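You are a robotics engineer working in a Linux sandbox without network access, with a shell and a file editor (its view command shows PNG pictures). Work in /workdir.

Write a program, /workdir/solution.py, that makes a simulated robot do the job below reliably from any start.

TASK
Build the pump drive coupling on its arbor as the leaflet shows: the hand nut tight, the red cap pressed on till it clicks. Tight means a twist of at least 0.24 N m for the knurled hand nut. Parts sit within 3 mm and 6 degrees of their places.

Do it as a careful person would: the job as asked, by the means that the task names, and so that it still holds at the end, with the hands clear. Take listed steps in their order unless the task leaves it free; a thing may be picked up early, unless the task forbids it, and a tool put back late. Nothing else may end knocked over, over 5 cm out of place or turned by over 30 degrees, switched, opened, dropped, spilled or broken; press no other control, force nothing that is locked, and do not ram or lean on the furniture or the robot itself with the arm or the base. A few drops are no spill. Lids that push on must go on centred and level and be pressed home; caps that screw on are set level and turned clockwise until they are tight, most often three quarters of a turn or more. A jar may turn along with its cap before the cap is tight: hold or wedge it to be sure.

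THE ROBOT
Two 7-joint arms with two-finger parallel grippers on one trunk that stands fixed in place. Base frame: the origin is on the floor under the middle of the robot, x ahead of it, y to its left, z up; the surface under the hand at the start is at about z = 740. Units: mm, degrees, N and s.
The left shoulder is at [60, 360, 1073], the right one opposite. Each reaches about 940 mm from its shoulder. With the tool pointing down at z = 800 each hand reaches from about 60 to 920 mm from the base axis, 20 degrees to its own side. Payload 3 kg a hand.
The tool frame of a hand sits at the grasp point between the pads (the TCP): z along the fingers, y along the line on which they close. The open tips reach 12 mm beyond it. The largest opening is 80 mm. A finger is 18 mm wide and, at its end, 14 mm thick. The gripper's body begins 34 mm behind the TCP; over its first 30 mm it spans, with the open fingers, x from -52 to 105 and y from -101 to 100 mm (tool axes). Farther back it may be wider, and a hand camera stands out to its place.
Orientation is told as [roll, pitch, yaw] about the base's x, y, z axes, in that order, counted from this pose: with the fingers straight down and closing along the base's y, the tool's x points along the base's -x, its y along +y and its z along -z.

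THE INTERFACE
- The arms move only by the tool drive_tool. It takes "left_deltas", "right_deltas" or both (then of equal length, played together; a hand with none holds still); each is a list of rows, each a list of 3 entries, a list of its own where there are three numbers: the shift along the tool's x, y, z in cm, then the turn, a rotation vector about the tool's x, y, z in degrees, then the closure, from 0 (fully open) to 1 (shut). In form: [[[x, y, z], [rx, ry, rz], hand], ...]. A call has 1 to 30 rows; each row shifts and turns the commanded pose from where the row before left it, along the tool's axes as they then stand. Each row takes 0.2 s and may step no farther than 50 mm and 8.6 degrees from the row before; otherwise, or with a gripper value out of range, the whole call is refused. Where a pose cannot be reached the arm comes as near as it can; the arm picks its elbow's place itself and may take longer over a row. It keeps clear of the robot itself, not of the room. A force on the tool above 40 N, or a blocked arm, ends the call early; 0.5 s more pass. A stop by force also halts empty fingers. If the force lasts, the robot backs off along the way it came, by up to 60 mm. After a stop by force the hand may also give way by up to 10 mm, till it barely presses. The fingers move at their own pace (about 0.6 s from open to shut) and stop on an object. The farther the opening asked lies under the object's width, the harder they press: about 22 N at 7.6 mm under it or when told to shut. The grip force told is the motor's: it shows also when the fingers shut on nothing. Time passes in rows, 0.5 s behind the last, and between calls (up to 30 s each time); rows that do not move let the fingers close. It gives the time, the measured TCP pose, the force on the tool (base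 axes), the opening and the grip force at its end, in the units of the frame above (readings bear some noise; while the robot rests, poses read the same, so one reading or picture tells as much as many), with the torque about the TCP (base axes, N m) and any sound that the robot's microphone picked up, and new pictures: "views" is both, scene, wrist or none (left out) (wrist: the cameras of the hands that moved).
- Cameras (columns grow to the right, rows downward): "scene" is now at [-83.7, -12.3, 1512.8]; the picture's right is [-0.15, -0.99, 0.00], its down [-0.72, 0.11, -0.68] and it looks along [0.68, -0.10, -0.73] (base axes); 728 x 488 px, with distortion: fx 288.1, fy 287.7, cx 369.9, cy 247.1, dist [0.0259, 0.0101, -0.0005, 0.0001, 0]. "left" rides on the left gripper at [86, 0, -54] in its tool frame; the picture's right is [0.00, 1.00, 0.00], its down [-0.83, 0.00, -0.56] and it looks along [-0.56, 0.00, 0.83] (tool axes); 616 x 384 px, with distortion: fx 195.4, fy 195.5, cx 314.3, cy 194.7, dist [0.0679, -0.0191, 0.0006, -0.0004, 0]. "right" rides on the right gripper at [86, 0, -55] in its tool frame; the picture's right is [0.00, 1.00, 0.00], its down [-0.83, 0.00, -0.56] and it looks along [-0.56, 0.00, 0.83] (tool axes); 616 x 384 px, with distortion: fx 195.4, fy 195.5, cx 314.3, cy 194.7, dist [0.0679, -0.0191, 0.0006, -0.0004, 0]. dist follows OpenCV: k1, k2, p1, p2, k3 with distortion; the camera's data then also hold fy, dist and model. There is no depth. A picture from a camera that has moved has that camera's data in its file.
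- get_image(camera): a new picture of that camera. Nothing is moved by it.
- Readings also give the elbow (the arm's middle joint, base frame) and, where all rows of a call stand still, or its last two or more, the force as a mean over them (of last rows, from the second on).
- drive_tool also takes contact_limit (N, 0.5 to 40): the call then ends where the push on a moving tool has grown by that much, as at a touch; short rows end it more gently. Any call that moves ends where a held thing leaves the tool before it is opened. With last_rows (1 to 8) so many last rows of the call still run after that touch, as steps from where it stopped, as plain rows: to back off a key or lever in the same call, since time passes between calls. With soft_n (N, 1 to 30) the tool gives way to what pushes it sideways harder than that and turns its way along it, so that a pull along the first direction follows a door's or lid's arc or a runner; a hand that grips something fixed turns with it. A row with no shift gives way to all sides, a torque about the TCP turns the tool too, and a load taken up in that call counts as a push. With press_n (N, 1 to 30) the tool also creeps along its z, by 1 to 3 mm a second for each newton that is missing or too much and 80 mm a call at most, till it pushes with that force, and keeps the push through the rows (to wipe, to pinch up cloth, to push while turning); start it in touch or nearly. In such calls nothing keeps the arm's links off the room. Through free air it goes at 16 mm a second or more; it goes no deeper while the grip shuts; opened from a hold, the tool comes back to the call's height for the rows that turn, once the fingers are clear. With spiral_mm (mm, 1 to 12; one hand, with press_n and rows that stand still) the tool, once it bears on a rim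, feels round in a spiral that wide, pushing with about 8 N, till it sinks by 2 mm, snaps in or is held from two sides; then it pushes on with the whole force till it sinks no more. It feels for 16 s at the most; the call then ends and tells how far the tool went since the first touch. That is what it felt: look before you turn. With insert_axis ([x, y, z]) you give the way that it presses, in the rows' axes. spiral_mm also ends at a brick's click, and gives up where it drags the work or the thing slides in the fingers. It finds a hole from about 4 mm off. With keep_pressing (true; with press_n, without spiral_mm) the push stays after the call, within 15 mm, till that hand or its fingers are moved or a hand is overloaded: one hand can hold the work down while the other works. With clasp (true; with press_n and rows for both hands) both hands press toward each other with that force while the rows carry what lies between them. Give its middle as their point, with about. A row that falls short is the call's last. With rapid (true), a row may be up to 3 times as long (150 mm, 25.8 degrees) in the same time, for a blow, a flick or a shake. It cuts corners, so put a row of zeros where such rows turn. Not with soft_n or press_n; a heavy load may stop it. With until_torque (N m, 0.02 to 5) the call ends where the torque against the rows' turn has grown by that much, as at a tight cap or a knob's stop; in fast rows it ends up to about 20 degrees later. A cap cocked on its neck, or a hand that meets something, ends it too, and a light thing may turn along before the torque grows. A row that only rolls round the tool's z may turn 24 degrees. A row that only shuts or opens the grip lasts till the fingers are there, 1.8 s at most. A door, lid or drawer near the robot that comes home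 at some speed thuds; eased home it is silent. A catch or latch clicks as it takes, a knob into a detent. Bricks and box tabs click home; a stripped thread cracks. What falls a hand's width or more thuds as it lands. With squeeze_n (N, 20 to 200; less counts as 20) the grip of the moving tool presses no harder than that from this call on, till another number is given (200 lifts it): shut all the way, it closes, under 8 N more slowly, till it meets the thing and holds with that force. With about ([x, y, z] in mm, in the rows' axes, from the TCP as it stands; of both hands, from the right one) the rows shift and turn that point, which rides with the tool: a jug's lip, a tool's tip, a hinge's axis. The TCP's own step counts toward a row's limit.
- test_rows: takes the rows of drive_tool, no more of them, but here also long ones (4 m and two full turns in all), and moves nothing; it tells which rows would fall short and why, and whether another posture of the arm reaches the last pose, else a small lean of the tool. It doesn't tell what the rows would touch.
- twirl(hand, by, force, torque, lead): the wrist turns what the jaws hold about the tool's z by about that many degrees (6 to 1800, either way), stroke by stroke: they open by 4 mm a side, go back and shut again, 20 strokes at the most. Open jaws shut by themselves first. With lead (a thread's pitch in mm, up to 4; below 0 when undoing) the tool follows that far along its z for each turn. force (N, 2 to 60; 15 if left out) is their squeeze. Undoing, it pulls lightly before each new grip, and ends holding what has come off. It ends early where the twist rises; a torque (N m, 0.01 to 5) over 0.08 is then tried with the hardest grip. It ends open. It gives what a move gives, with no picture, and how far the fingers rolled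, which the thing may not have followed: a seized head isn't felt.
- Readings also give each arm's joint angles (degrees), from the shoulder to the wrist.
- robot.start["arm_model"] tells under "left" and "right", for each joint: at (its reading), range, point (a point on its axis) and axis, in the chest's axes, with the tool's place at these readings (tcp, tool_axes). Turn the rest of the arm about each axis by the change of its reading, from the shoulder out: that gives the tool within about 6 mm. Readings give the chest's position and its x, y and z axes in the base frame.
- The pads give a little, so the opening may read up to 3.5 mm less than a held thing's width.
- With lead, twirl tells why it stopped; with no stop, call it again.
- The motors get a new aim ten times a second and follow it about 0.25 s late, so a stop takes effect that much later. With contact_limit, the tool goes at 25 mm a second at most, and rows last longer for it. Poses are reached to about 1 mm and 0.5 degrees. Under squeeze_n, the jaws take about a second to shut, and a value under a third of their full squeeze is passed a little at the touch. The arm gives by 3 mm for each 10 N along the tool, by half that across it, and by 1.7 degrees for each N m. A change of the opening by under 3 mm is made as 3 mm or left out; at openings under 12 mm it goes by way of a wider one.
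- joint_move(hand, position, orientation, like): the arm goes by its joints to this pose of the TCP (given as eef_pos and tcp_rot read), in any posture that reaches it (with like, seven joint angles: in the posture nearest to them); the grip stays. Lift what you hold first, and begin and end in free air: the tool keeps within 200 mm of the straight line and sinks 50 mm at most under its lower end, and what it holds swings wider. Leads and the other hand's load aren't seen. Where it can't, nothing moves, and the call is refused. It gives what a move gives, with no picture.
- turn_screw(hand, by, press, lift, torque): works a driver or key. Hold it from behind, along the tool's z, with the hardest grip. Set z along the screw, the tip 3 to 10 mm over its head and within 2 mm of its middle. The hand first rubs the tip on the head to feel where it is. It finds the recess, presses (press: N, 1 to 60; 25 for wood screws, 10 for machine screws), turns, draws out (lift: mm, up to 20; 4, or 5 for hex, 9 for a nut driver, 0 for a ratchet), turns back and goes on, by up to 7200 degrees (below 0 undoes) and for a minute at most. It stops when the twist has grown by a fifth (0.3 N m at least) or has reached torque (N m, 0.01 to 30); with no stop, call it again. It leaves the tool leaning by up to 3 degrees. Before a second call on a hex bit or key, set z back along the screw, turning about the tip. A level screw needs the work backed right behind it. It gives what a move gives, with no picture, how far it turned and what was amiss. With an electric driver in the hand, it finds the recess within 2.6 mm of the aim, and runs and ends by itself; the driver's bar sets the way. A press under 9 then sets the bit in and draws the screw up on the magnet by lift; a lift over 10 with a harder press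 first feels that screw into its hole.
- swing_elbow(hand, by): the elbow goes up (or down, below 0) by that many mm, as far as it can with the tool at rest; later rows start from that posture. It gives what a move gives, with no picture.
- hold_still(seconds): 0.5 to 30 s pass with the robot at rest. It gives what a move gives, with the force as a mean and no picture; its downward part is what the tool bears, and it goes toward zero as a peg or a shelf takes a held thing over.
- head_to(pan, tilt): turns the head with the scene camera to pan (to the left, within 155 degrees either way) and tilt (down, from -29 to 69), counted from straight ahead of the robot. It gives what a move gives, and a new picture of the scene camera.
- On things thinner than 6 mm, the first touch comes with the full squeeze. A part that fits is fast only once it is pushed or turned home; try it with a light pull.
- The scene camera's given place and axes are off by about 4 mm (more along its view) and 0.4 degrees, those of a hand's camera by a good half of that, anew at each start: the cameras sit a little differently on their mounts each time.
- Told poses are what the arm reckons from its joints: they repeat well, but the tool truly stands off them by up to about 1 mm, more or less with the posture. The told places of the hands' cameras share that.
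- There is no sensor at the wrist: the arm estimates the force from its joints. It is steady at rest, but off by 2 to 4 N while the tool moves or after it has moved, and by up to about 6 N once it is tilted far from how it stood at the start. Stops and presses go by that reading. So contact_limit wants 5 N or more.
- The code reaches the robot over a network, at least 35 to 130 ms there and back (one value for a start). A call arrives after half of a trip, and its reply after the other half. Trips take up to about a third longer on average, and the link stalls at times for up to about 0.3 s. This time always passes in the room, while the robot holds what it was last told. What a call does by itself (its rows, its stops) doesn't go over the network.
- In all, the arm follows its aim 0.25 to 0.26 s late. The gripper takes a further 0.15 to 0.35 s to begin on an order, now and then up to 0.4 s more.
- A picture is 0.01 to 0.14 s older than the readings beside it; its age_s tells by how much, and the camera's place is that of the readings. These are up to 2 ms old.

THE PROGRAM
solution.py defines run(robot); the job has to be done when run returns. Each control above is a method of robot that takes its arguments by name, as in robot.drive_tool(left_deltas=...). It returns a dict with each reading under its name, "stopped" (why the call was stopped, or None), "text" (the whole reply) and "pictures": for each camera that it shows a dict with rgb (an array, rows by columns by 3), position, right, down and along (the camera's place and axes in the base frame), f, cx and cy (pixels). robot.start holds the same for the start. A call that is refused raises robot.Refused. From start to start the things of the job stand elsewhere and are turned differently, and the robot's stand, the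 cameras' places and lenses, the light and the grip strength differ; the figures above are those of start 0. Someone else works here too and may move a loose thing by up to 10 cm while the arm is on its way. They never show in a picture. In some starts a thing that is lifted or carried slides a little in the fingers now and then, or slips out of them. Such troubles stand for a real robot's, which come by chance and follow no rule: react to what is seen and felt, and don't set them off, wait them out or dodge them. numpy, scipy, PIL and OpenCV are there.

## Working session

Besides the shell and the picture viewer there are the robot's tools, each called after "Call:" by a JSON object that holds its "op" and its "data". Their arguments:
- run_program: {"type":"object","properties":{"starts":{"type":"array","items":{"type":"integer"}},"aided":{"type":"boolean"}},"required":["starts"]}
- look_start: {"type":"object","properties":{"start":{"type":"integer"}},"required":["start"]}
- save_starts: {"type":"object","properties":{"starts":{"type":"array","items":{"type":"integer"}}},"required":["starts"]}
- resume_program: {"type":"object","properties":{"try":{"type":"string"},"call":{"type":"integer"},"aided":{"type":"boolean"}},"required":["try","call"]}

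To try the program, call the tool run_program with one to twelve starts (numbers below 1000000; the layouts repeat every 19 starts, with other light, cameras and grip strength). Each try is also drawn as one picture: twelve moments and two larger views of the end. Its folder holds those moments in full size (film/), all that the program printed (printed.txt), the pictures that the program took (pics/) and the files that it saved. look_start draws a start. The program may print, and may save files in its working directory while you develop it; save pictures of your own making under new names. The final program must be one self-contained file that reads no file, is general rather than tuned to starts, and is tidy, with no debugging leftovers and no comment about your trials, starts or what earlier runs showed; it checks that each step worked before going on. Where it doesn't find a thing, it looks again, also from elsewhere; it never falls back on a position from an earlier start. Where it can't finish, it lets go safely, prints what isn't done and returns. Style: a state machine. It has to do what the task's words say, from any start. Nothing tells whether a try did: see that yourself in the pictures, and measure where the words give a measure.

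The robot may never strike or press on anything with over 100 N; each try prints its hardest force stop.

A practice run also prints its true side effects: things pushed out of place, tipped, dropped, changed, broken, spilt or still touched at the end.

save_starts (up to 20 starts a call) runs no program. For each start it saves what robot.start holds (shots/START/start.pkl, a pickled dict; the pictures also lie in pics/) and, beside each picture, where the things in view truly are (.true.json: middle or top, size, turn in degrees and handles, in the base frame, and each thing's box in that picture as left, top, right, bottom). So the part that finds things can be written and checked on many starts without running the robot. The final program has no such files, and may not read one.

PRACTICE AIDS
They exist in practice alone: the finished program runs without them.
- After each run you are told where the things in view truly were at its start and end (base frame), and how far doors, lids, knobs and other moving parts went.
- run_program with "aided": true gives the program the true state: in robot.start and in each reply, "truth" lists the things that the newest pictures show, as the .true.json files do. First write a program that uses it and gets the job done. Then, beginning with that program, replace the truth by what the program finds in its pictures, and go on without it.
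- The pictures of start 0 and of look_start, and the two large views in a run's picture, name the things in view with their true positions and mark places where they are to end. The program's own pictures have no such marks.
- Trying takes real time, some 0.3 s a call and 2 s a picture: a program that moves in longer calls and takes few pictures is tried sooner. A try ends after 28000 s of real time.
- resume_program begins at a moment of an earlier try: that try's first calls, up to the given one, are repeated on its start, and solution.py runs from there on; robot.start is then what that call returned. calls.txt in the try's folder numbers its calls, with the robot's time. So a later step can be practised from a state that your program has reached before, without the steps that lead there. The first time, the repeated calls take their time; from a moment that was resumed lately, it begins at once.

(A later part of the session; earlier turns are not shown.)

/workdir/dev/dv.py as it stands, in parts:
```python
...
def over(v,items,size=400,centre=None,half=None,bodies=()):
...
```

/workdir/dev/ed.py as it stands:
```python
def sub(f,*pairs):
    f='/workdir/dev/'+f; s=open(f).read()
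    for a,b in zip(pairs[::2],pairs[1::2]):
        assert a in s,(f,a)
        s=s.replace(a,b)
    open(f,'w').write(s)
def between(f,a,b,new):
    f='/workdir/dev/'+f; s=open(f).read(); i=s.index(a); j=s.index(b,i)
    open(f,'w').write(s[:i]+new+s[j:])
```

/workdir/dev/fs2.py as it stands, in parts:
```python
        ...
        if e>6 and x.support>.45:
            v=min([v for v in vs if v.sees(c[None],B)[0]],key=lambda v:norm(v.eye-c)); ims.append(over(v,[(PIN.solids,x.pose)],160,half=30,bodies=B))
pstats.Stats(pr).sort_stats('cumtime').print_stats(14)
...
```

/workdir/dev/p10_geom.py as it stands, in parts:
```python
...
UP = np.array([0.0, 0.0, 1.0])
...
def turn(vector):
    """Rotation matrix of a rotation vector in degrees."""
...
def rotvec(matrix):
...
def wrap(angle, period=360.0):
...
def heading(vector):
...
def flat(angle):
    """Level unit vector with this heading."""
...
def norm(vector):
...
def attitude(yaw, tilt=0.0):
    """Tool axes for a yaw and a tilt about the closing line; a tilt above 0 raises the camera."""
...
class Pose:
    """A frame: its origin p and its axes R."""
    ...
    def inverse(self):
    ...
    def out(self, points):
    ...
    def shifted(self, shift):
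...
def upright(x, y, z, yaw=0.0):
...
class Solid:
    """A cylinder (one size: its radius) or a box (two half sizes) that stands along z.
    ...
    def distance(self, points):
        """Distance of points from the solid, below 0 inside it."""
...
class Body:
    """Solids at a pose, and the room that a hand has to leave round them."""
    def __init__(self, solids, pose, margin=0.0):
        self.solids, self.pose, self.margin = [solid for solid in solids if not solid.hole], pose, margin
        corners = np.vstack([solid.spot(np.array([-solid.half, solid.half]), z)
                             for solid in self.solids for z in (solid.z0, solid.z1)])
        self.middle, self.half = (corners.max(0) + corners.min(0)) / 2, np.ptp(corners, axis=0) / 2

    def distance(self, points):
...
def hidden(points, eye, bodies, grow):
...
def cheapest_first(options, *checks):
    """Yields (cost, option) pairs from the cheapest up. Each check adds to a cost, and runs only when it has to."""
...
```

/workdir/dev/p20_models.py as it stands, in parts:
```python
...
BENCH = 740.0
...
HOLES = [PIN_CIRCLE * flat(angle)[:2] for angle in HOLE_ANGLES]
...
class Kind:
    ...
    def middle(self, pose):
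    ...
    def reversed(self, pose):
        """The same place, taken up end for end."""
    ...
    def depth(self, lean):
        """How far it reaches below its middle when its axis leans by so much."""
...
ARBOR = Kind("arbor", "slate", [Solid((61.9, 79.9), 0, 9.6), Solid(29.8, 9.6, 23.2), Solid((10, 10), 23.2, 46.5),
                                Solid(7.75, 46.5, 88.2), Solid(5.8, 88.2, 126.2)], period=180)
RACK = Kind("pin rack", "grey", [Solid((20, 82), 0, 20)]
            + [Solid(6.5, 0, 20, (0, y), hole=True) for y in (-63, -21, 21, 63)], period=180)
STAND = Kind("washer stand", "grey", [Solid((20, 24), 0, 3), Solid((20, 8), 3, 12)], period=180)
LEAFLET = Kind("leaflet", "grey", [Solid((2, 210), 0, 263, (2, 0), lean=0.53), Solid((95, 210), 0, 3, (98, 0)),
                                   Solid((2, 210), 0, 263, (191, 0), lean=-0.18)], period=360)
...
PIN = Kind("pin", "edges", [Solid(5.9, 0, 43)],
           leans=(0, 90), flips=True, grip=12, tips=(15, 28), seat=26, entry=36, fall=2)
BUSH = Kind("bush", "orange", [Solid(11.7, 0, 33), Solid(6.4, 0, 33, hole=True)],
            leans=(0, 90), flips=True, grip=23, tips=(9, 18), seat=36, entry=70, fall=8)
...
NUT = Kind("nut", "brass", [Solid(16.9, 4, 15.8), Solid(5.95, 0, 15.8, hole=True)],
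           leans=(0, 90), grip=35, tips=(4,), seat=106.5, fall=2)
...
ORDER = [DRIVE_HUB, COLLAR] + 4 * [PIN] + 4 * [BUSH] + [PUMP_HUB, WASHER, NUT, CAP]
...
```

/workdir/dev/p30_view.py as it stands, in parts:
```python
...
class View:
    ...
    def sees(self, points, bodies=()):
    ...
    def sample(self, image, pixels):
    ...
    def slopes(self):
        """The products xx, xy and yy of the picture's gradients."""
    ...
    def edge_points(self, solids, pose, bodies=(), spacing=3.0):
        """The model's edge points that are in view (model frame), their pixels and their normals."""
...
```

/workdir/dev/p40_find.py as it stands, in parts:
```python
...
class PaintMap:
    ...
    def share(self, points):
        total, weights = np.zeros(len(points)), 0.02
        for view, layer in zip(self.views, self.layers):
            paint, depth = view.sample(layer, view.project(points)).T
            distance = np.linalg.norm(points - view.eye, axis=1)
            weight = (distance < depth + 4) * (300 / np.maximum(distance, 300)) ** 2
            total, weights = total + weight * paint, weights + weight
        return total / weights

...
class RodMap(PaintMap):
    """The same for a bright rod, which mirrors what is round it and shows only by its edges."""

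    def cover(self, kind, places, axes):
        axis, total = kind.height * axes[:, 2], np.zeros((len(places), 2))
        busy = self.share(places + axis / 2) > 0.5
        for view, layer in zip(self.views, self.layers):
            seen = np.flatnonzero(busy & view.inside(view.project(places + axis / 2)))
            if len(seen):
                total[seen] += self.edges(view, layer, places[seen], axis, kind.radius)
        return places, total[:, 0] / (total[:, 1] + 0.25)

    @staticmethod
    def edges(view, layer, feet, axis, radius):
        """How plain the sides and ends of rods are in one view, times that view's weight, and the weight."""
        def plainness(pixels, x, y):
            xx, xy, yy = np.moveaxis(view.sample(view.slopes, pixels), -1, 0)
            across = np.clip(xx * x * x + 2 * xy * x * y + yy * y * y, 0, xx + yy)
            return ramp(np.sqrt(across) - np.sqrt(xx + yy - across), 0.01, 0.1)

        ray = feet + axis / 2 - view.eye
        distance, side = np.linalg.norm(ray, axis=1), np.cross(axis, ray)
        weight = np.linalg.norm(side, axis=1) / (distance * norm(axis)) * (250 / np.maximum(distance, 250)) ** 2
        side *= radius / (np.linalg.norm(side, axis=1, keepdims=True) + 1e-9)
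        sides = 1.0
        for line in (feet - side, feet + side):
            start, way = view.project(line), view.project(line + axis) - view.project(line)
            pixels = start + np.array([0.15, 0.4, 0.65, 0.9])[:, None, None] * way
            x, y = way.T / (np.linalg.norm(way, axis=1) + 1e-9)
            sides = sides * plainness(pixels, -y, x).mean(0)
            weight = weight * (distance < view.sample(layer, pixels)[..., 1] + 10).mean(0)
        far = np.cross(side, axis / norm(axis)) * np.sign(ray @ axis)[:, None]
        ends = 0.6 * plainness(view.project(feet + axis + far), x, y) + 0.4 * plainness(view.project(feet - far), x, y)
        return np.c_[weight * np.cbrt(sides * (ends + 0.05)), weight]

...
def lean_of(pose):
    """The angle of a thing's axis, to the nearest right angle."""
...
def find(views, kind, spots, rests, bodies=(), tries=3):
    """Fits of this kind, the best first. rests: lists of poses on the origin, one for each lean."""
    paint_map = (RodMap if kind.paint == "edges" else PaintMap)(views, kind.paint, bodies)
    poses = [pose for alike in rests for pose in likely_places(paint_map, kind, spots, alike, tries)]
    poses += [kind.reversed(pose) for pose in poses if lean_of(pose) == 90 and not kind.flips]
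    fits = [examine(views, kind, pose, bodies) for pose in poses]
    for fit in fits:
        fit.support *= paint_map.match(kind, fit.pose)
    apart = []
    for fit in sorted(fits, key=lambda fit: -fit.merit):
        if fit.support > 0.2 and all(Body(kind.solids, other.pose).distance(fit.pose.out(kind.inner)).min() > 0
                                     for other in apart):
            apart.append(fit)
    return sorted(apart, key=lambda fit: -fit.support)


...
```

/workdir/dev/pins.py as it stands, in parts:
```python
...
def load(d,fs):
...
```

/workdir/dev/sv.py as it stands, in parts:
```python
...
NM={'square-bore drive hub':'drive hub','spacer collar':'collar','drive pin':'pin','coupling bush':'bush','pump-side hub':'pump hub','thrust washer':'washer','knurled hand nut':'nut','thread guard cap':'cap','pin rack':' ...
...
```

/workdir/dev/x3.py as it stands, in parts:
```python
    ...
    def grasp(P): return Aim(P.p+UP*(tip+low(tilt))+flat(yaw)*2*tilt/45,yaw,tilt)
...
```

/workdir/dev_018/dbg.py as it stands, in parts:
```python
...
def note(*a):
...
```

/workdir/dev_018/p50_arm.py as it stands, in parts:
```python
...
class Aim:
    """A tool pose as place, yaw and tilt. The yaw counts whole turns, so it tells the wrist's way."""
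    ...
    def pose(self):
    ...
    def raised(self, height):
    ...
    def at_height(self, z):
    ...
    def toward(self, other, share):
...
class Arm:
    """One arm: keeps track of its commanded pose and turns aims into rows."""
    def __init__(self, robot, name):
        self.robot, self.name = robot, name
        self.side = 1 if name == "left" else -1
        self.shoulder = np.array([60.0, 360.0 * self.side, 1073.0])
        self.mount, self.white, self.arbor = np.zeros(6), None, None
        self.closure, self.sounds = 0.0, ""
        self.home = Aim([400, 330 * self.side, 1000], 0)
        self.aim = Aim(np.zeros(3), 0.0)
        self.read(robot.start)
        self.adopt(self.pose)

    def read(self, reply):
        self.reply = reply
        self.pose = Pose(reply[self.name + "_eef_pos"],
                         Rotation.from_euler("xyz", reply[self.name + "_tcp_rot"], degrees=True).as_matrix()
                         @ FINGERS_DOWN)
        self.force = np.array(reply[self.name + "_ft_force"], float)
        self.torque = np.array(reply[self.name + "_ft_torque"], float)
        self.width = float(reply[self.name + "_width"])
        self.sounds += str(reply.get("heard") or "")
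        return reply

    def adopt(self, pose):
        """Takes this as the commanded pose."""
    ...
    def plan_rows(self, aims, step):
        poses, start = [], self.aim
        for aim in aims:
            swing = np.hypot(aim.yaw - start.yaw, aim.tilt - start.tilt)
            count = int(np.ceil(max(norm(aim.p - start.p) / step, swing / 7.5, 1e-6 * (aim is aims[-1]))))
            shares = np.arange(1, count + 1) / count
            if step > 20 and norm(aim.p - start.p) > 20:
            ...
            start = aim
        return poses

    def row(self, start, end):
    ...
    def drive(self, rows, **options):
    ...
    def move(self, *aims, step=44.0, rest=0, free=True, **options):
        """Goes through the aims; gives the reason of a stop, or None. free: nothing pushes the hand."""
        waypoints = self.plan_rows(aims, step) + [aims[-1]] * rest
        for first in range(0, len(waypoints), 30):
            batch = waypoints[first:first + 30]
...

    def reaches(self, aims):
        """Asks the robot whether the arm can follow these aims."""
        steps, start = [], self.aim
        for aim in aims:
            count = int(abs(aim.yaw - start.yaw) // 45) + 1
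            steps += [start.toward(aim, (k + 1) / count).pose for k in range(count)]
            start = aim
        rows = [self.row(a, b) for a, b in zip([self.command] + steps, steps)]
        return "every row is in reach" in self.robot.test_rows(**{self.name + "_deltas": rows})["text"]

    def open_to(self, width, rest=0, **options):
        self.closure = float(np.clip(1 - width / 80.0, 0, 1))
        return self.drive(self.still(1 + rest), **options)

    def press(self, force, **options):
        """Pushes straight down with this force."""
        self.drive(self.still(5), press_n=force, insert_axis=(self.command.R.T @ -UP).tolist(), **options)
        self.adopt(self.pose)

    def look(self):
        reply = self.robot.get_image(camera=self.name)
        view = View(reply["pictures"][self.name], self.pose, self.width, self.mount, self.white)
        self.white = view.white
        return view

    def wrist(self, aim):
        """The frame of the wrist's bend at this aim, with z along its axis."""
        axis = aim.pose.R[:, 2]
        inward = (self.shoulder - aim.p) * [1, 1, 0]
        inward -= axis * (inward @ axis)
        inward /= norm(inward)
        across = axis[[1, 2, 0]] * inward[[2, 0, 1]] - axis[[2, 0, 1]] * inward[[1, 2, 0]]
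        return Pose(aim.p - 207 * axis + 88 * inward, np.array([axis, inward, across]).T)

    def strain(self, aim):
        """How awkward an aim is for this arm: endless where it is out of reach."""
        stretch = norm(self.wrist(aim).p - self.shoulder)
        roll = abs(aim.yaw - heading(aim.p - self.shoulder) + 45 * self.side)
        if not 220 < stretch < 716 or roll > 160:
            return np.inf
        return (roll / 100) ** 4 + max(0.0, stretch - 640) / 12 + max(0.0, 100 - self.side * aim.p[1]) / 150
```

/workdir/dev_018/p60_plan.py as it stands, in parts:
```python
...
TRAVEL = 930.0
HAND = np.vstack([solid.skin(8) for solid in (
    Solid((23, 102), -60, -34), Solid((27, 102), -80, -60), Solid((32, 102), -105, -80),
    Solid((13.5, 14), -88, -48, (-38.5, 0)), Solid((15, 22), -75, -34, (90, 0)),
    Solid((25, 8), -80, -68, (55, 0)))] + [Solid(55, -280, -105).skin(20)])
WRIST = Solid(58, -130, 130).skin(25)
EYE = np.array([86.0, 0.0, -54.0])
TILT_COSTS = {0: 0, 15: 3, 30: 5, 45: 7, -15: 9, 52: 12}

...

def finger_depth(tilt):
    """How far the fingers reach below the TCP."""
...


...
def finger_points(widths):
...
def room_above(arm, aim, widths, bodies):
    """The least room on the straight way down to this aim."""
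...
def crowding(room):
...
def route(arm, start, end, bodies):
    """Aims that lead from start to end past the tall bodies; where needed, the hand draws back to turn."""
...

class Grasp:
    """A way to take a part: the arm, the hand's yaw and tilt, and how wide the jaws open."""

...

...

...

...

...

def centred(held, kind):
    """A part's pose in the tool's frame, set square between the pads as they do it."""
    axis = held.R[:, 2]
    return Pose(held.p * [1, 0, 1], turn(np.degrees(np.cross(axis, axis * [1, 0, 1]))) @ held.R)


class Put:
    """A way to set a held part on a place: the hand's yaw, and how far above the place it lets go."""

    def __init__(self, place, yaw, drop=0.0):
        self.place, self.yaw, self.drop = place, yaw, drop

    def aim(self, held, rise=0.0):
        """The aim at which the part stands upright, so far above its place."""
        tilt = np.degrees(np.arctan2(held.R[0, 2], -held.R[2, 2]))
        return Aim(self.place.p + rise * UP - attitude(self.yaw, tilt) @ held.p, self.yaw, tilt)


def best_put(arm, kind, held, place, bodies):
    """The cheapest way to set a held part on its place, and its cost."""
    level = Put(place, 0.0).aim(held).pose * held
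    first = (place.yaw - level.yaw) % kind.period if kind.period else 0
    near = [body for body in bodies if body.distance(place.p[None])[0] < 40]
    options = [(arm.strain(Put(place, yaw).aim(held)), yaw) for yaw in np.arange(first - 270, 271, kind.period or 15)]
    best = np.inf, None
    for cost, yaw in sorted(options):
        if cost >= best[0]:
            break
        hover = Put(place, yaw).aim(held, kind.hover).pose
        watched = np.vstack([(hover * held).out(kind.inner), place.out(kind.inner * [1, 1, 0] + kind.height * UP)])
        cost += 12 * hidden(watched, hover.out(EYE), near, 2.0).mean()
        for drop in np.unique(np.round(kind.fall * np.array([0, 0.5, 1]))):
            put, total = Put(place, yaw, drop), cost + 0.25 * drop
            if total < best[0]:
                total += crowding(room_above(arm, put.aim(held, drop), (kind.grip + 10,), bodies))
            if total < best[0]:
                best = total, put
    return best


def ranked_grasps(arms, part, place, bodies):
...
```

View /tmp/a.png

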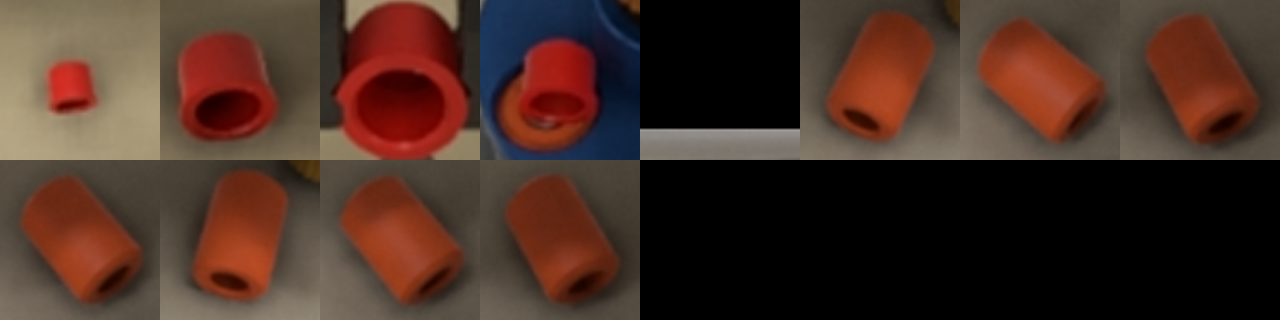

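```bash
cd /workdir/dev; python3 - <<'E'
from ed import *
sub('p10_geom.py','''        self.solids, self.pose, self.margin = [solid for solid in solids if not solid.hole], pose, margin
''','''        self.shape, self.pose, self.margin = solids, pose, margin
        self.solids = [solid for solid in solids if not solid.hole]
''')
sub('p40_find.py','''only by its edges."""

''','''only by its edges."""

    def __init__(self, views, paint, bodies=()):
        super().__init__(views, paint, bodies)
        self.slopes = []
        for view, layer in zip(views, self.layers):
            strange = np.ones(layer.shape[:2], np.float32)
            for body in bodies:
                if body.half.max() < 200:
                    columns, rows = np.round(view.edge_points(body.shape, body.pose)[1]).astype(int).T
                    strange[rows, columns] = 0
            self.slopes.append(view.slopes * cv2.erode(strange, np.ones((5, 5)))[..., None])

''','''        for view, layer in zip(self.views, self.layers):
            seen = np''','''        for view, layer, slopes in zip(self.views, self.layers, self.slopes):
            seen = np''','self.edges(view, layer, places','self.edges(view, layer, slopes, places','def edges(view, layer, feet','def edges(view, layer, slopes, feet','view.sample(view.slopes, pixels)','view.sample(slopes, pixels)')
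sub('fs2.py','v=min([v for v in vs if v.sees(c[None],B)[0]],','v=min([v for v in vs if v.sees(c[None],B)[0]] or vs,')
E
OMP_NUM_THREADS=1 python3 fs2.py | grep -v '^$' | cut -c1-150
```

```text
_start11 [109. -24.  21.] 0 0.94 115 1
_start11 [-164.  184.   21.] 0 0.9 90 1
_start11 [-155.  136.   21.] 0 0.9 94 1
_start11 [ 71. -13.  22.] 0 0.73 111 2
_start11 [  76. -250.   17.] 90 0.28 57 229
_start11 [181.  88.   6.] 90 0.22 105 135
_start11 [-174.  175.   22.] 0 0.2 90 12
_start12 [136. 351.  21.] 0 0.94 63 1
_start12 [-105.  154.   21.] 0 0.92 91 1
_start12 [ 29. 337.  22.] 0 0.9 104 2
_start12 [ 34. -87.  21.] 0 0.69 115 1
_start12 [123. 350.  22.] 0 0.37 83 12
_start13 [257. 330.  22.] 0 0.79 84 2
_start13 [247. 323.  22.] 0 0.61 67 14
_start13 [-407. -324.    6.] 90 0.45 43 934
_start13 [-406. -151.    6.] 90 0.41 29 820
_start13 [-391. -352.    6.] 90 0.22 50 942
_start13 [-392.  -33.    6.] 90 0.21 28 746
_start13 [194. 215.   6.] 90 0.21 92 133
_start14 [132. -10.  22.] 0 0.94 100 3
_start14 [-77. 159.  21.] 0 0.81 113 2
_start14 [-36. 215.  22.] 0 0.69 119 2
_start14 [-74. 144.   6.] 90 0.66 122 2
_start18 [86. 82. 21.] 0 0.94 106 1
_start18 [-178.  317.   21.] 0 0.93 81 1
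_start18 [-53. -88.  21.] 0 0.75 120 1
_start18 [ 44. 253.  22.] 0 0.57 102 1
_start18 [154. 116.   6.] 90 0.39 100 80
_start18 [96. 85. 21.] 0 0.38 100 12
_start18 [74. 77. 21.] 0 0.33 99 12
8_start9 [95. 32. 21.] 0 0.95 112 1
8_start9 [138.  25.  21.] 0 0.9 84 1
8_start9 [-10. 118.   6.] 90 0.79 128 1
8_start9 [128.  19.  21.] 0 0.44 106 12
8_start9 [105.  39.  22.] 0 0.35 112 11
8_start9 [86. 26. 21.] 0 0.24 116 11
8_start9 [105.  25.  22.] 0 0.23 112 12
         1674353 function calls in 8.505 seconds
   Ordered by: cumulative time
   List reduced from 251 to 14 due to restriction <14>
   ncalls  tottime  percall  cumtime  percall filename:lineno(function)
        1    0.001    0.001    8.505    8.505 /workdir/dev/fs.py:3(stock)
        1    0.006    0.006    8.205    8.205 /workdir/dev/p40_find.py:144(find)
       37    0.349    0.009    5.365    0.145 /workdir/dev/p40_find.py:49(cover)
        2    0.025    0.012    5.293    2.646 /workdir/dev/p40_find.py:86(likely_places)
     5626    1.908    0.000    2.755    0.000 /workdir/dev/p30_view.py:29(project)
      262    0.231    0.001    2.038    0.008 /workdir/dev/p40_find.py:58(edges)
       18    0.003    0.000    1.821    0.101 /workdir/dev/p40_find.py:112(examine)
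       37    0.305    0.008    1.685    0.046 /workdir/dev/p40_find.py:10(share)
      591    0.026    0.000    1.616    0.003 /workdir/dev/p30_view.py:95(edge_points)
     1190    0.043    0.000    1.531    0.001 /workdir/dev/p10_geom.py:198(sight)
    16304    0.634    0.000    1.410    0.000 /workdir/dev/p10_geom.py:106(blocks)
       67    0.001    0.000    1.370    0.020 /workdir/dev/p40_find.py:106(fit_at_rest)
       67    0.049    0.001    1.366    0.020 /workdir/dev/p30_view.py:136(fit_model)
     1182    0.002    0.000    1.044    0.001 /workdir/dev/p10_geom.py:208(hidden)
```

```bash
cd /workdir/dev; python3 - <<'E'
from ed import *
between('p40_find.py','    apart = []','    return sorted(apart','''
    def same(one, other):
        overlap = Body(kind.solids, other).distance(one.out(kind.inner)).min() < 0
        return overlap or lean_of(one) == lean_of(other) and norm(one.p - other.p) < 16

    apart = []
    for fit in sorted(fits, key=lambda fit: -fit.merit):
        if fit.support > 0.2 and not any(same(fit.pose, other.pose) for other in apart):
            apart.append(fit)
''')

# ---- arm
sub('p50_arm.py','''        self.home = Aim([400, 330 * self.side, 1000], 0)
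''','''        self.home = Aim([600, 370 * self.side, 1280], 0)
        self.model = robot.start["arm_model"][name]
        self.chest = Pose(robot.start["chest position"], np.transpose(robot.start["chest axes"]))
''','''        self.sounds += ''','''        self.joints = np.array(reply[self.name + "_joint angles"], float)
        self.sounds += ''','''        self.reply = reply
''','''        self.reply = reply  # DBG
''','''        waypoints = self.plan_rows(aims, step) + [aims[-1]] * rest
''','''        askew = rotvec(self.command.R.T @ self.aim.pose.R)
        if norm(askew) > 1:
            count = int(norm(askew) // 8) + 1
            self.drive([[[0.0, 0.0, 0.0], (askew / count).tolist(), float(self.closure)]] * count)
            self.command = Pose(self.command.p, self.aim.pose.R)
        waypoints = self.plan_rows(aims, step) + [aims[-1]] * rest
''','swing / 7.5','swing / 7.4')
between('p50_arm.py','    def reaches(self','    def open_to','''    def reaches(self, aims):
        """Asks the robot whether the arm can follow these aims."""
        steps, start = [], self.aim
        for aim in aims:
            count = int(abs(aim.yaw - start.yaw) // 45) + 1
            steps += [start.toward(aim, (k + 1) / count).pose for k in range(count)]
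            start = aim
        rows = [self.row(a, b) for a, b in zip([self.command] + steps, steps)]
        try:
            return "every row is in reach" in self.robot.test_rows(**{self.name + "_deltas": rows})["text"]
        except self.robot.Refused:
            return False

    def elbow_path(self, aims):
        """Where the elbow's two joints pass on the way through the aims, if the joints move as little as they can."""
        model, joints, path = self.model, self.joints, []
        for aim in self.plan_rows(aims, 60.0):
            link, points, axes = self.chest, [], []
            for point, axis, angle in zip(model["point"], model["axis"], joints - model["at"]):
                points.append(link.out(point))
                axes.append(link.R @ axis)
                rotation = turn(angle * np.array(axis))
                link = link * Pose(point - rotation @ point, rotation)
            tool = link * Pose(model["tcp"], np.transpose(model["tool_axes"]))
            slopes = np.vstack([np.cross(axes, tool.p - points).T / 1000, np.transpose(axes)])
            error = np.r_[np.degrees(aim.p - tool.p) / 1000, rotvec(aim.pose.R @ tool.R.T)]
            joints = joints + slopes.T @ np.linalg.solve(slopes @ slopes.T + 1e-4 * np.eye(6), error)
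            path += points[2:4]
        return np.array(path)

    def untwist(self):
        """Takes out the twist that the upper arm gathers on its ways; the hand is at home."""
        if abs(self.joints[2]) > 6:
            like = self.joints + self.joints[2] * np.array([1, 0, -1, 0, 0, 0, 0])
            self.read(self.robot.joint_move(hand=self.name, position=self.home.p.tolist(), orientation=[0.0, 0.0, 0.0],
                                            like=like.tolist()))
            self.adopt(self.pose)
            note('  untwist', like, self.joints, self.pose.p)  # DBG

''')

# ---- planning
between('p60_plan.py','TILT_COSTS =','def finger_depth','''ELBOW_ROOM = 80.0
DETOUR = 40.0


class Thing(Body):
    """Something that was found on the bench or put on the arbor."""

    def __init__(self, kind, pose, support=1.0, margin=2.0):
        super().__init__(kind.solids, pose, margin)
        self.kind, self.support = kind, support

    @property
    def lean(self):
        return lean_of(self.pose)

    @property
    def centre(self):
        return self.kind.middle(self.pose)


''')
s=open('p60_plan.py').read(); s=s[:s.index('class Grasp:')]+'''def centred(held, kind):
    """A part's pose in the tool's frame, square between the pads as they set it, and foot first if it flips."""
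    axis = held.R[:, 2]
    square = turn(np.degrees(np.cross(axis, axis * [1, 0, 1]))) @ held.R
    held = Pose(kind.middle(held) * [1, 0, 1] - kind.height / 2 * square[:, 2], square)
    return kind.reversed(held) if kind.flips and axis[2] > 0 else held


class Grasp:
    """A way to take a part: the arm, the hand's yaw and tilt, and how wide the jaws open.

    tip: how high above the part's underside the fingers end; along: how far from the middle of a lying part.
    aside: how far the part is off the middle of the jaws, which then draw it in.
    """

    def __init__(self, arm, part, yaw, tilt, opening, tip, along=0.0, aside=0.0):
        self.arm, self.part, self.yaw, self.tilt = arm, part, yaw, tilt
        self.opening, self.tip, self.along, self.aside = opening, tip, along, aside

    @property
    def aim(self):
        part, axis, (cosine, sine, _) = self.part, self.part.pose.R[:, 2], flat(self.tilt)
        yaw = self.yaw + (wrap(heading(axis) - self.yaw, 180) if part.lean == 90 else 0)
        rise = self.tip + finger_depth(self.tilt) - part.kind.depth(part.lean)
        behind = np.sign(sine) * max(0.0, 12 * abs(sine) - 9 * cosine)
        return Aim(part.centre + self.along * axis + rise * UP + behind * flat(yaw) + self.aside * flat(yaw + 90),
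                   yaw, self.tilt)

    @property
    def held(self):
        """The part's pose in the tool's frame."""
        return centred(self.aim.pose.inverse() * self.part.pose, self.part.kind)

    def room(self, bodies):
        grip = self.part.kind.grip
        widths = (grip, (grip + self.opening) / 2, self.opening) if self.aside else (grip, self.opening)
        return room_above(self.arm, self.aim, widths, bodies)


def grasps(arms, part, fine):
    """The grasps of a part that are in reach, each with its cost; fine adds those for tight corners."""
    kind = part.kind
    if part.lean == 90:
        yaws = wrap(heading(part.pose.R[:, 2])) + np.array([-360, -180, 0, 180, 360])
        holds = [(10 * abs(share), 1.5, share * kind.height) for share in (0, -0.2, 0.2, -0.35, 0.35)]
    else:
        yaws = range(-270, 271, 5 if fine else 10)
        floor = BENCH + 0.5 - part.centre[2] + kind.height / 2
        holds = [(7 * k, tip, 0.0) for k, tip in enumerate(kind.tips) if tip > floor]
    tilts = (-22, -8, 8, 22, 38, 45, 49, 53) if fine else (-15, 0, 15, 30, 45, 52)
    jaws = [(0, 22, 0), (4, 12, 0)] + fine * [(10, 8, 0), (12, 32, -11), (12, 32, 11), (16, 58, -24), (16, 58, 24)]
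    for tilt, arm, yaw, (hold_cost, tip, along) in itertools.product(tilts, arms, yaws, holds):
        aim = Grasp(arm, part, yaw, tilt, 0, tip, along).aim
        cost = hold_cost + 0.16 * abs(tilt) + 7 * (tilt < 0) + 4 * (tilt > 50) + arm.strain(aim)
        if cost < np.inf and arm.strain(aim.at_height(TRAVEL)) < np.inf:
            for jaw_cost, spare, aside in jaws:
                if kind.grip + spare <= 81:
                    yield cost + jaw_cost, Grasp(arm, part, yaw, tilt, min(kind.grip + spare, 80), tip, along, aside)


class Put:
    """A way to set a held part on a place: the hand's yaw, how far above the place it lets go, and the part's lean."""

    def __init__(self, place, yaw, drop=0.0, lean=0.0):
        self.place, self.yaw, self.drop, self.lean = place, yaw, drop, lean

    def aim(self, held, rise=0.0):
        """The aim at which the part's foot is so far above its place."""
        tilt = np.degrees(np.arctan2(held.R[0, 2], -held.R[2, 2]))
        tilt -= np.sign(tilt) * self.lean
        return Aim(self.place.p + rise * UP - attitude(self.yaw, tilt) @ held.p, self.yaw, tilt)


def put_room(arm, kind, held, put, bodies):
    return room_above(arm, put.aim(held, put.drop), (kind.grip + 10,), bodies)


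def ranked_puts(arm, kind, held, places, bodies):
    """Yields the ways to set a held part on one of its places, with their costs. Far places are filled first."""
    def options():
        for place in places:
            level = Put(place, 0.0).aim(held).pose * held
            first = (place.yaw - level.yaw) % kind.period if kind.period else 0
            for yaw in np.arange(first - 270, 271, kind.period or 15):
                cost = 0.2 * (max(other.p[0] for other in places) - place.p[0]) + arm.strain(Put(place, yaw).aim(held))
                for drop in np.unique(np.round(kind.fall * np.array([0, 0.5, 1]))):
                    yield cost + 0.25 * drop, Put(place, yaw, drop)

    def blindness(put):
        hover = put.aim(held, kind.hover).pose
        watched = np.vstack([(hover * held).out(kind.inner), put.place.out(kind.inner * [1, 1, 0] + kind.height * UP)])
        near = [body for body in bodies if body.distance(put.place.p[None])[0] < 40]
        return 12 * hidden(watched, hover.out(EYE), near, 2.0).mean()

    if abs(Put(places[0], 0.0).aim(held).tilt) < 80:
        yield from cheapest_first(options(), lambda put: crowding(put_room(arm, kind, held, put, bodies)), blindness)


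def bench_put(kind, held, lean, spot, yaw):
    """The way to set a held part down on the bench as it lay; one that stood on its head is tipped over."""
    lean = min(lean, 115)
    place = Pose(spot + (kind.depth(lean) - flat(lean)[0] * kind.height / 2) * UP)
    return Put(place, yaw, lean=lean)


def ranked_grasps(arms, part, places, bodies):
    """Yields the grasps of a part with their costs, which count what it takes to get it home from there."""
    kind, known = part.kind, {}

    def onward(grasp):
        held = grasp.held
        key = grasp.arm, grasp.tip, grasp.along, tuple(np.round(held.R[:, :2 if kind.period else 0], 2).flat), \\
            tuple(np.round(held.R[:, 2], 2))
        if key not in known:
            by_bench = -22 <= bench_put(kind, held, part.lean, UP, 0).aim(held).tilt <= 53
            known[key] = min(next(ranked_puts(grasp.arm, kind, held, places, bodies), [np.inf])[0],
                             DETOUR if by_bench else np.inf)
        return known[key]

    def tier(fine):
        if fine:
            yield DETOUR, None
        options = ((cost + DETOUR * fine, grasp) for cost, grasp in grasps(arms, part, fine))
        yield from cheapest_first(options, lambda grasp: crowding(grasp.room(bodies)), onward)

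    return (two for two in heapq.merge(tier(False), tier(True), key=lambda two: two[0]) if two[1])
'''
open('p60_plan.py','w').write(s)
E
cat > t8.py <<'E'
from sv import *
import time
LAY=pickle.load(open('layouts.pkl','rb'))
KS={k.name:k for k in ORDER}; KS.update(rack=RACK,stand=STAND)
class R: start=pickle.load(open(glob.glob('../shots/*/start.pkl')[0],'rb'))
arms=[Arm(R,'left'),Arm(R,'right')]
def world(n):
    T=LAY[n]; tr=lambda n:[t for t in T if NM.get(t['name'])==n]
    A=np.array(tr('rack')[0]['centre'])-[90,255,10]
    L=tr('leaflet')[0]; LP=upright(*L['centre'][:2],BENCH,L['yaw']+90)*Pose([-90.5,0,0])
    wall=lambda b,d: Body([Solid((500,2000),-100,1500,(500+d,0))],upright(*A[:2],BENCH,b),12)
    tall=[Thing(LEAFLET,LP,margin=LM),wall(0,395),wall(-90,625)]
    things=[Thing(KS[k],upright(*t['centre'][:2],t['foot_top_z'][0],t['yaw']+90)) for t in T for k in [NM.get(t['name'])] if k in KS]
    return A,tall,things
LM=8
def places_for(kind,A,stack):
    if kind in (PIN,BUSH): return [p for p in [Pose(A+[*h,kind.seat]) for h in HOLES] if all(norm(p.p-u.pose.p)>5 for u in stack)]
    return [Pose(A+kind.seat*UP)]
if __name__=='__main__':
  for n in range(int(sys.argv[1]),int(sys.argv[2])):
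    A,tall,things=world(n); t0=time.time()
    stack=[Thing(ARBOR,Pose(A),margin=1)]; out=[]
    for kind in ORDER:
        places=places_for(kind,A,stack)
        best=next(heapq.merge(*[ranked_grasps(arms,part,places,tall+stack+[t for t in things if t is not part]) for part in things if part.kind is kind],key=lambda t:t[0]),(np.inf,None))
        pl=places[0]
        if best[1] is None:
            out.append(f'{kind.name} NONE'); part=[t for t in things if t.kind is kind][0]; things.remove(part)
        else:
            g=best[1]; things.remove(g.part); B=tall+stack+things
            c,p=next(ranked_puts(g.arm,kind,g.held,places,B),(99,None)); r=[0]
            if p: pl=p.place; r=route(g.arm,g.aim.at_height(TRAVEL),p.aim(g.held).at_height(TRAVEL),tall)
            if best[0]>24 or not r or len(r)>1: out.append(f"{kind.name[:4]} {g.arm.name[0]}{g.tilt} y{g.yaw} t{g.tip} o{g.opening} a{g.aside} c{best[0]:.0f}/{c:.0f} r{g.room(B):.1f}"+('' if r and len(r)==1 else f' ROUTE{r and len(r)}'))
        stack.append(Thing(kind,pl if kind is not NUT else pl.raised(-10.5),margin=1))
    print(n,' | '.join(out),round(time.time()-t0),flush=True)
E
echo 'def note(*a): pass' >> dv.py
(OMP_NUM_THREADS=1 timeout 550 python3 t8.py 0 10 > /tmp/o1.txt 2>&1 &  OMP_NUM_THREADS=1 timeout 550 python3 t8.py 10 19 > /tmp/o2.txt 2>&1; wait); cat /tmp/o1.txt /tmp/o2.txt
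```

```text
0  74
1  82
2 pin l30 y-150 t15 o34 a0 c18/12 r13.5 ROUTE3 70
3  82
4 bush l30 y-170 t9 o45 a0 c11/5 r20.0 ROUTE2 41
5  47
6  59
7 bush l30 y-150 t9 o45 a0 c14/5 r17.1 ROUTE2 51
018_start8 0 cap MISS | collar (x0.55 l0) | nut (x0.73 l0) | pin (x0.57 l90) 72
018_start8 1 cap MISS | pin (x0.60 l90) 73
018_start9 0 cap MISS | collar (x0.69 l0) | nut (x0.56 l0) | pin (x0.61 l90) 72
018_start9 1 cap MISS | pin 0.79/e1/l90 (x0.56 l90) 74
10  77
11  77
12  70
13 pin l45 y-200 t15 o34 a0 c26/8 r16.8 67
14  42
15 bush NONE 48
16  51
17 bush l30 y-190 t9 o45 a0 c17/5 r20.0 ROUTE2 53
18  51
```

```bash
cd /workdir/dev; python3 - <<'E'
from ed import *
sub('p60_plan.py','cheapest_first(options, lambda grasp: crowding(grasp.room(bodies)), onward)','cheapest_first(options, onward, lambda grasp: crowding(grasp.room(bodies)))')
E
cat > t9.py <<'E'
from t8 import *
A,tall,things=world(15); arm=arms[1]
part=min([t for t in things if t.kind is BUSH],key=lambda t:norm(t.pose.p[:2]-[946,-374])); print(part.pose.p,tall[0].pose.p,tall[0].pose.yaw,A)
print([(t.kind.name,t.pose.p) for t in things if norm(t.pose.p-part.pose.p)<200])
res=[]
for tilt in (30,38,42,45,49,53,58,62):
  for yaw in range(150,230,5):
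    for tip in (4,9,18):
      for aside in (0,-12,-24,12,24):
        g=Grasp(arm,part,yaw,tilt,80 if aside else 33,tip,0,aside); a=g.aim
        st=norm(arm.wrist(a).p-arm.shoulder); roll=abs(a.yaw-heading(a.p-arm.shoulder)-45)
        if st<719:
            P=np.vstack([a.pose.out(HAND),arm.wrist(a).out(WRIST),a.pose.out(finger_points((23,g.opening)))])
            res.append((round(min(b.distance(P).min() for b in tall[:1]),1),round(min(b.distance(P).min() for b in things if b is not part),1),round(tall[2].distance(P).min()),round(a.pose.out(HAND)[:,2].min()-740),tilt,yaw,tip,aside,round(st),round(roll)))
res.sort(reverse=True)
for r in res[:14]: print(r)
print([r for r in res if r[-1]<160 and r[-2]<716][:6])
E
OMP_NUM_THREADS=1 python3 t9.py; OMP_NUM_THREADS=1 python3 -m cProfile -s tottime t8.py 8 10 | head -24 | cut -c1-140
```

```text
[ 946. -374.  740.] [827.56 -95.16 740.  ] 2.0 [ 635. -115.  740.]
[('bush', array([ 946., -374.,  740.])), ('bush', array([ 782., -398.,  740.]))]
(np.float64(16.9), np.float64(13.0), 161, -1, 62, 225, 9, -24, 716, 180)
(np.float64(16.2), np.float64(21.0), 161, 8, 62, 225, 18, -24, 713, 180)
(np.float64(15.8), np.float64(28.6), 166, 13, 58, 225, 18, -24, 713, 180)
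(np.float64(15.2), np.float64(9.3), 161, -6, 62, 225, 4, -24, 718, 180)
(np.float64(14.9), np.float64(21.1), 166, 4, 58, 225, 9, -24, 716, 180)
(np.float64(14.3), np.float64(38.1), 163, 20, 53, 225, 18, -24, 714, 180)
(np.float64(12.9), np.float64(16.9), 166, -1, 58, 225, 4, -24, 717, 180)
(np.float64(12.4), np.float64(23.3), 167, 8, 62, 220, 18, -12, 715, 176)
(np.float64(12.2), np.float64(20.3), 176, 8, 62, 220, 18, -24, 707, 175)
(np.float64(11.6), np.float64(30.9), 163, 11, 53, 225, 9, -24, 717, 180)
(np.float64(11.2), np.float64(45.4), 163, 25, 49, 225, 18, -24, 715, 180)
(np.float64(10.6), np.float64(11.4), 179, 13, 58, 200, 18, 24, 719, 157)
(np.float64(10.0), np.float64(28.0), 169, 13, 58, 220, 18, -12, 716, 176)
(np.float64(9.7), np.float64(18.2), 175, 20, 53, 200, 18, 24, 719, 157)
[(np.float64(2.2), np.float64(5.4), 195, 13, 58, 190, 18, 24, 714, 147), (np.float64(2.0), np.float64(15.3), 193, 20, 53, 190, 18, 24, 713, 147), (np.float64(1.3), np.float64(4.1), 216, 8, 62, 185, 18, 12, 714, 142), (np.float64(1.2), np.float64(22.8), 193, 25, 49, 190, 18, 24, 713, 147), (np.float64(1.0), np.float64(4.8), 226, 8, 62, 180, 18, 12, 714, 137), (np.float64(0.9), np.float64(6.2), 237, 8, 62, 180, 18, 0, 714, 136)]
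8  51
9 bush l30 y-170 t9 o45 a0 c15/5 r20.0 ROUTE2 45
         30633006 function calls (30614086 primitive calls) in 95.640 seconds

   Ordered by: internal time

   ncalls  tottime  percall  cumtime  percall filename:lineno(function)
   519634   21.704    0.000   34.757    0.000 p10_geom.py:95(distance)
    88356   18.393    0.000   59.152    0.001 p10_geom.py:185(clearance)
   580238   13.282    0.000   13.282    0.000 p10_geom.py:89(across)
  1290791    6.291    0.000    6.523    0.000 p10_geom.py:52(out)
  1276450    4.880    0.000    5.505    0.000 p10_geom.py:24(flat)
   233730    3.693    0.000    8.765    0.000 p50_arm.py:163(wrist)
  1337462    2.477    0.000    2.477    0.000 {method 'reduce' of 'numpy.ufunc' objects}
  3705621    2.063    0.000    2.063    0.000 {built-in method numpy.array}
   473615    1.413    0.000    5.882    0.000 p10_geom.py:33(attitude)
   192084    1.394    0.000    1.429    0.000 p10_geom.py:55(into)
   128975    1.114    0.000    3.015    0.000 p60_plan.py:147(aim)
    30302    1.024    0.000    2.008    0.000 p10_geom.py:106(blocks)
    81521    0.925    0.000    5.044    0.000 p60_plan.py:100(aim)
   380601    0.873    0.000    1.548    0.000 _linalg.py:2623(norm)
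   181778    0.752    0.000    1.240    0.000 shape_base.py:220(vstack)
    88356    0.603    0.000   70.526    0.001 p60_plan.py:40(room_at)
   162530    0.593    0.000   38.099    0.000 p10_geom.py:180(distance)
```

```bash
cd /workdir/dev; cat > t9.py <<'E'
from t8 import *
A,tall,things=world(15); arm=arms[1]
part=min([t for t in things if t.kind is BUSH],key=lambda t:norm(t.pose.p[:2]-[946,-374]))
res=[]
for tilt in (42,45,49,53,57):
  for yaw in range(185,211,5):
    for tip in (5,9,14,18):
     for back in (0,4,8):
      for aside in (0,12,24):
        g=Grasp(arm,part,yaw,tilt,{0:33,12:57,24:80}[aside],tip,0,aside); a=g.aim.shifted(back*flat(yaw))
        st=norm(arm.wrist(a).p-arm.shoulder); roll=abs(a.yaw-heading(a.p-arm.shoulder)-45)
        P=np.vstack([a.pose.out(HAND),arm.wrist(a).out(WRIST),a.pose.out(finger_points((23,g.opening)))])
        r=(round(float(tall[0].distance(P).min()),1),round(a.pose.out(HAND)[:,2].min()-740),tilt,yaw,tip,back,aside,round(float(st),1),round(roll))
        if st<717 and roll<163.5 and r[1]>4 and things and min(b.distance(P).min() for b in things if b is not part)>3: res.append(r)
res.sort(reverse=True)
for asd in (0,12,24):
  for back in (0,4,8): print([r for r in res if r[6]==asd and r[5]==back][:3])
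E
OMP_NUM_THREADS=1 python3 t9.py; grep -h "stock leaflet" ../runs/018*/log.txt | awk '{print $8,$9,$10,$11,$12,$13,$14,$15}' | uniq | head -30; python3 -c "
import pickle
L=pickle.load(open('layouts.pkl','rb'))
print([t for t in L[15] if 'leaflet' in t['name']])"
```

```text
[(-0.5, 11, 57, 205, 14, 0, 0, 713.0, 161), (-0.8, 11, 57, 200, 14, 0, 0, 711.4, 156), (-1.1, 7, 53, 205, 5, 0, 0, 716.4, 161)]
[(0.2, 6, 57, 205, 9, 4, 0, 711.4, 161), (-1.1, 25, 49, 200, 18, 4, 0, 707.6, 156), (-1.1, 12, 49, 205, 5, 4, 0, 714.3, 161)]
[(-0.3, 11, 57, 205, 14, 8, 0, 706.3, 161), (-0.7, 7, 53, 205, 5, 8, 0, 709.8, 161), (-0.8, 30, 45, 200, 18, 8, 0, 706.2, 156)]
[(2.5, 15, 57, 205, 18, 0, 12, 716.9, 162), (0.2, 20, 53, 200, 18, 0, 12, 714.4, 157), (0.1, 11, 57, 200, 14, 0, 12, 715.7, 157)]
[(4.1, 6, 57, 205, 9, 4, 12, 716.7, 162), (4.0, 11, 57, 205, 14, 4, 12, 715.0, 162), (2.9, 15, 57, 205, 18, 4, 12, 713.6, 162)]
[(4.6, 6, 57, 205, 9, 8, 12, 713.4, 162), (4.2, 12, 49, 205, 5, 8, 12, 716.4, 162), (4.2, 7, 53, 205, 5, 8, 12, 715.2, 162)]
[(6.1, 20, 53, 195, 18, 0, 24, 715.6, 152), (6.1, 16, 53, 195, 14, 0, 24, 716.9, 152), (6.0, 15, 57, 195, 18, 0, 24, 715.9, 152)]
[(11.5, 11, 57, 200, 14, 4, 24, 716.6, 158), (10.9, 15, 57, 200, 18, 4, 24, 715.2, 158), (10.5, 16, 53, 200, 14, 4, 24, 716.8, 158)]
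[(14.8, 15, 57, 205, 18, 8, 24, 715.8, 163), (14.1, 20, 53, 205, 18, 8, 24, 716.4, 163), (12.4, 6, 57, 200, 9, 8, 24, 714.9, 158)]
1.0 err [-91.5 -1.4 -1.8] tilt 0 yaw
-1 1.0 err [-91.9 1.9 -1.5] tilt 0
err [-91.7 0.5 -1.4] tilt 0 yaw -0.5
err [-90. 0.6 -1.4] tilt 0 yaw 0.2
err [-89. -1.3 -1.5] tilt 0 yaw -0.0
err [-87.9 -2. -1.4] tilt 0 yaw -0.2
err [-90.6 -3.4 -1.3] tilt 0 yaw -0.5
err [-91.7 -1.9 -1.4] tilt 0 yaw 0.2
err [-91.1 -5.5 -1.6] tilt 0 yaw -0.5
err [-88.9 -1.4 -1.3] tilt 0 yaw -0.0
1.0 err [-87.4 4.9 -1.4] tilt 0 yaw
err [-91.6 -1.5 -1.6] tilt 0 yaw 0.1
[{'name': 'coupling leaflet', 'centre': [918.0, -92.0, 873.0], 'size': [420.0, 193.0, 265.0], 'yaw': -88.0, 'tilt': 0, 'foot_top_z': [740.0, 1005.0]}]
```

Call:
{"op": "look_start", "data": {"start": 15}}

```text
time_s: 0.0
left_eef_pos: [529.8, 265.4, 1071.0]
left_tcp_rot: [0.0, 0.0, 0.1]
left_ft_force: [0.0, 0.0, 0.0]
left_ft_torque: [0.0, 0.0, 0.0]
left_width: 80.1
left_finger_force: 0.0
left_joint angles: [5.9, -11.6, 5.3, 131.6, 1.2, 60.0, 10.5]
left_elbow: [76.0, 351.2, 1398.9]
right_eef_pos: [574.0, -246.0, 1049.9]
right_tcp_rot: [0.0, -0.1, 0.0]
right_ft_force: [0.0, 0.0, 0.0]
right_ft_torque: [0.0, 0.0, 0.0]
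right_width: 80.1
right_finger_force: 0.2
right_joint angles: [7.6, -2.4, 4.9, 124.6, 0.2, 57.6, 12.4]
right_elbow: [128.0, -344.1, 1392.1]
chest position: [-0.2, -0.0, 1073.0]
chest axes: [[1.0, 0.0004, 0.0], [-0.0004, 1.0, 0.0], [0.0, 0.0, 1.0]]
head pan, tilt: [-9.8, 49.8]
pictures: runs/019_start15/pics/000_scene.png, runs/019_start15/pics/000_right.png, runs/019_start15/pics/000_left.png
```

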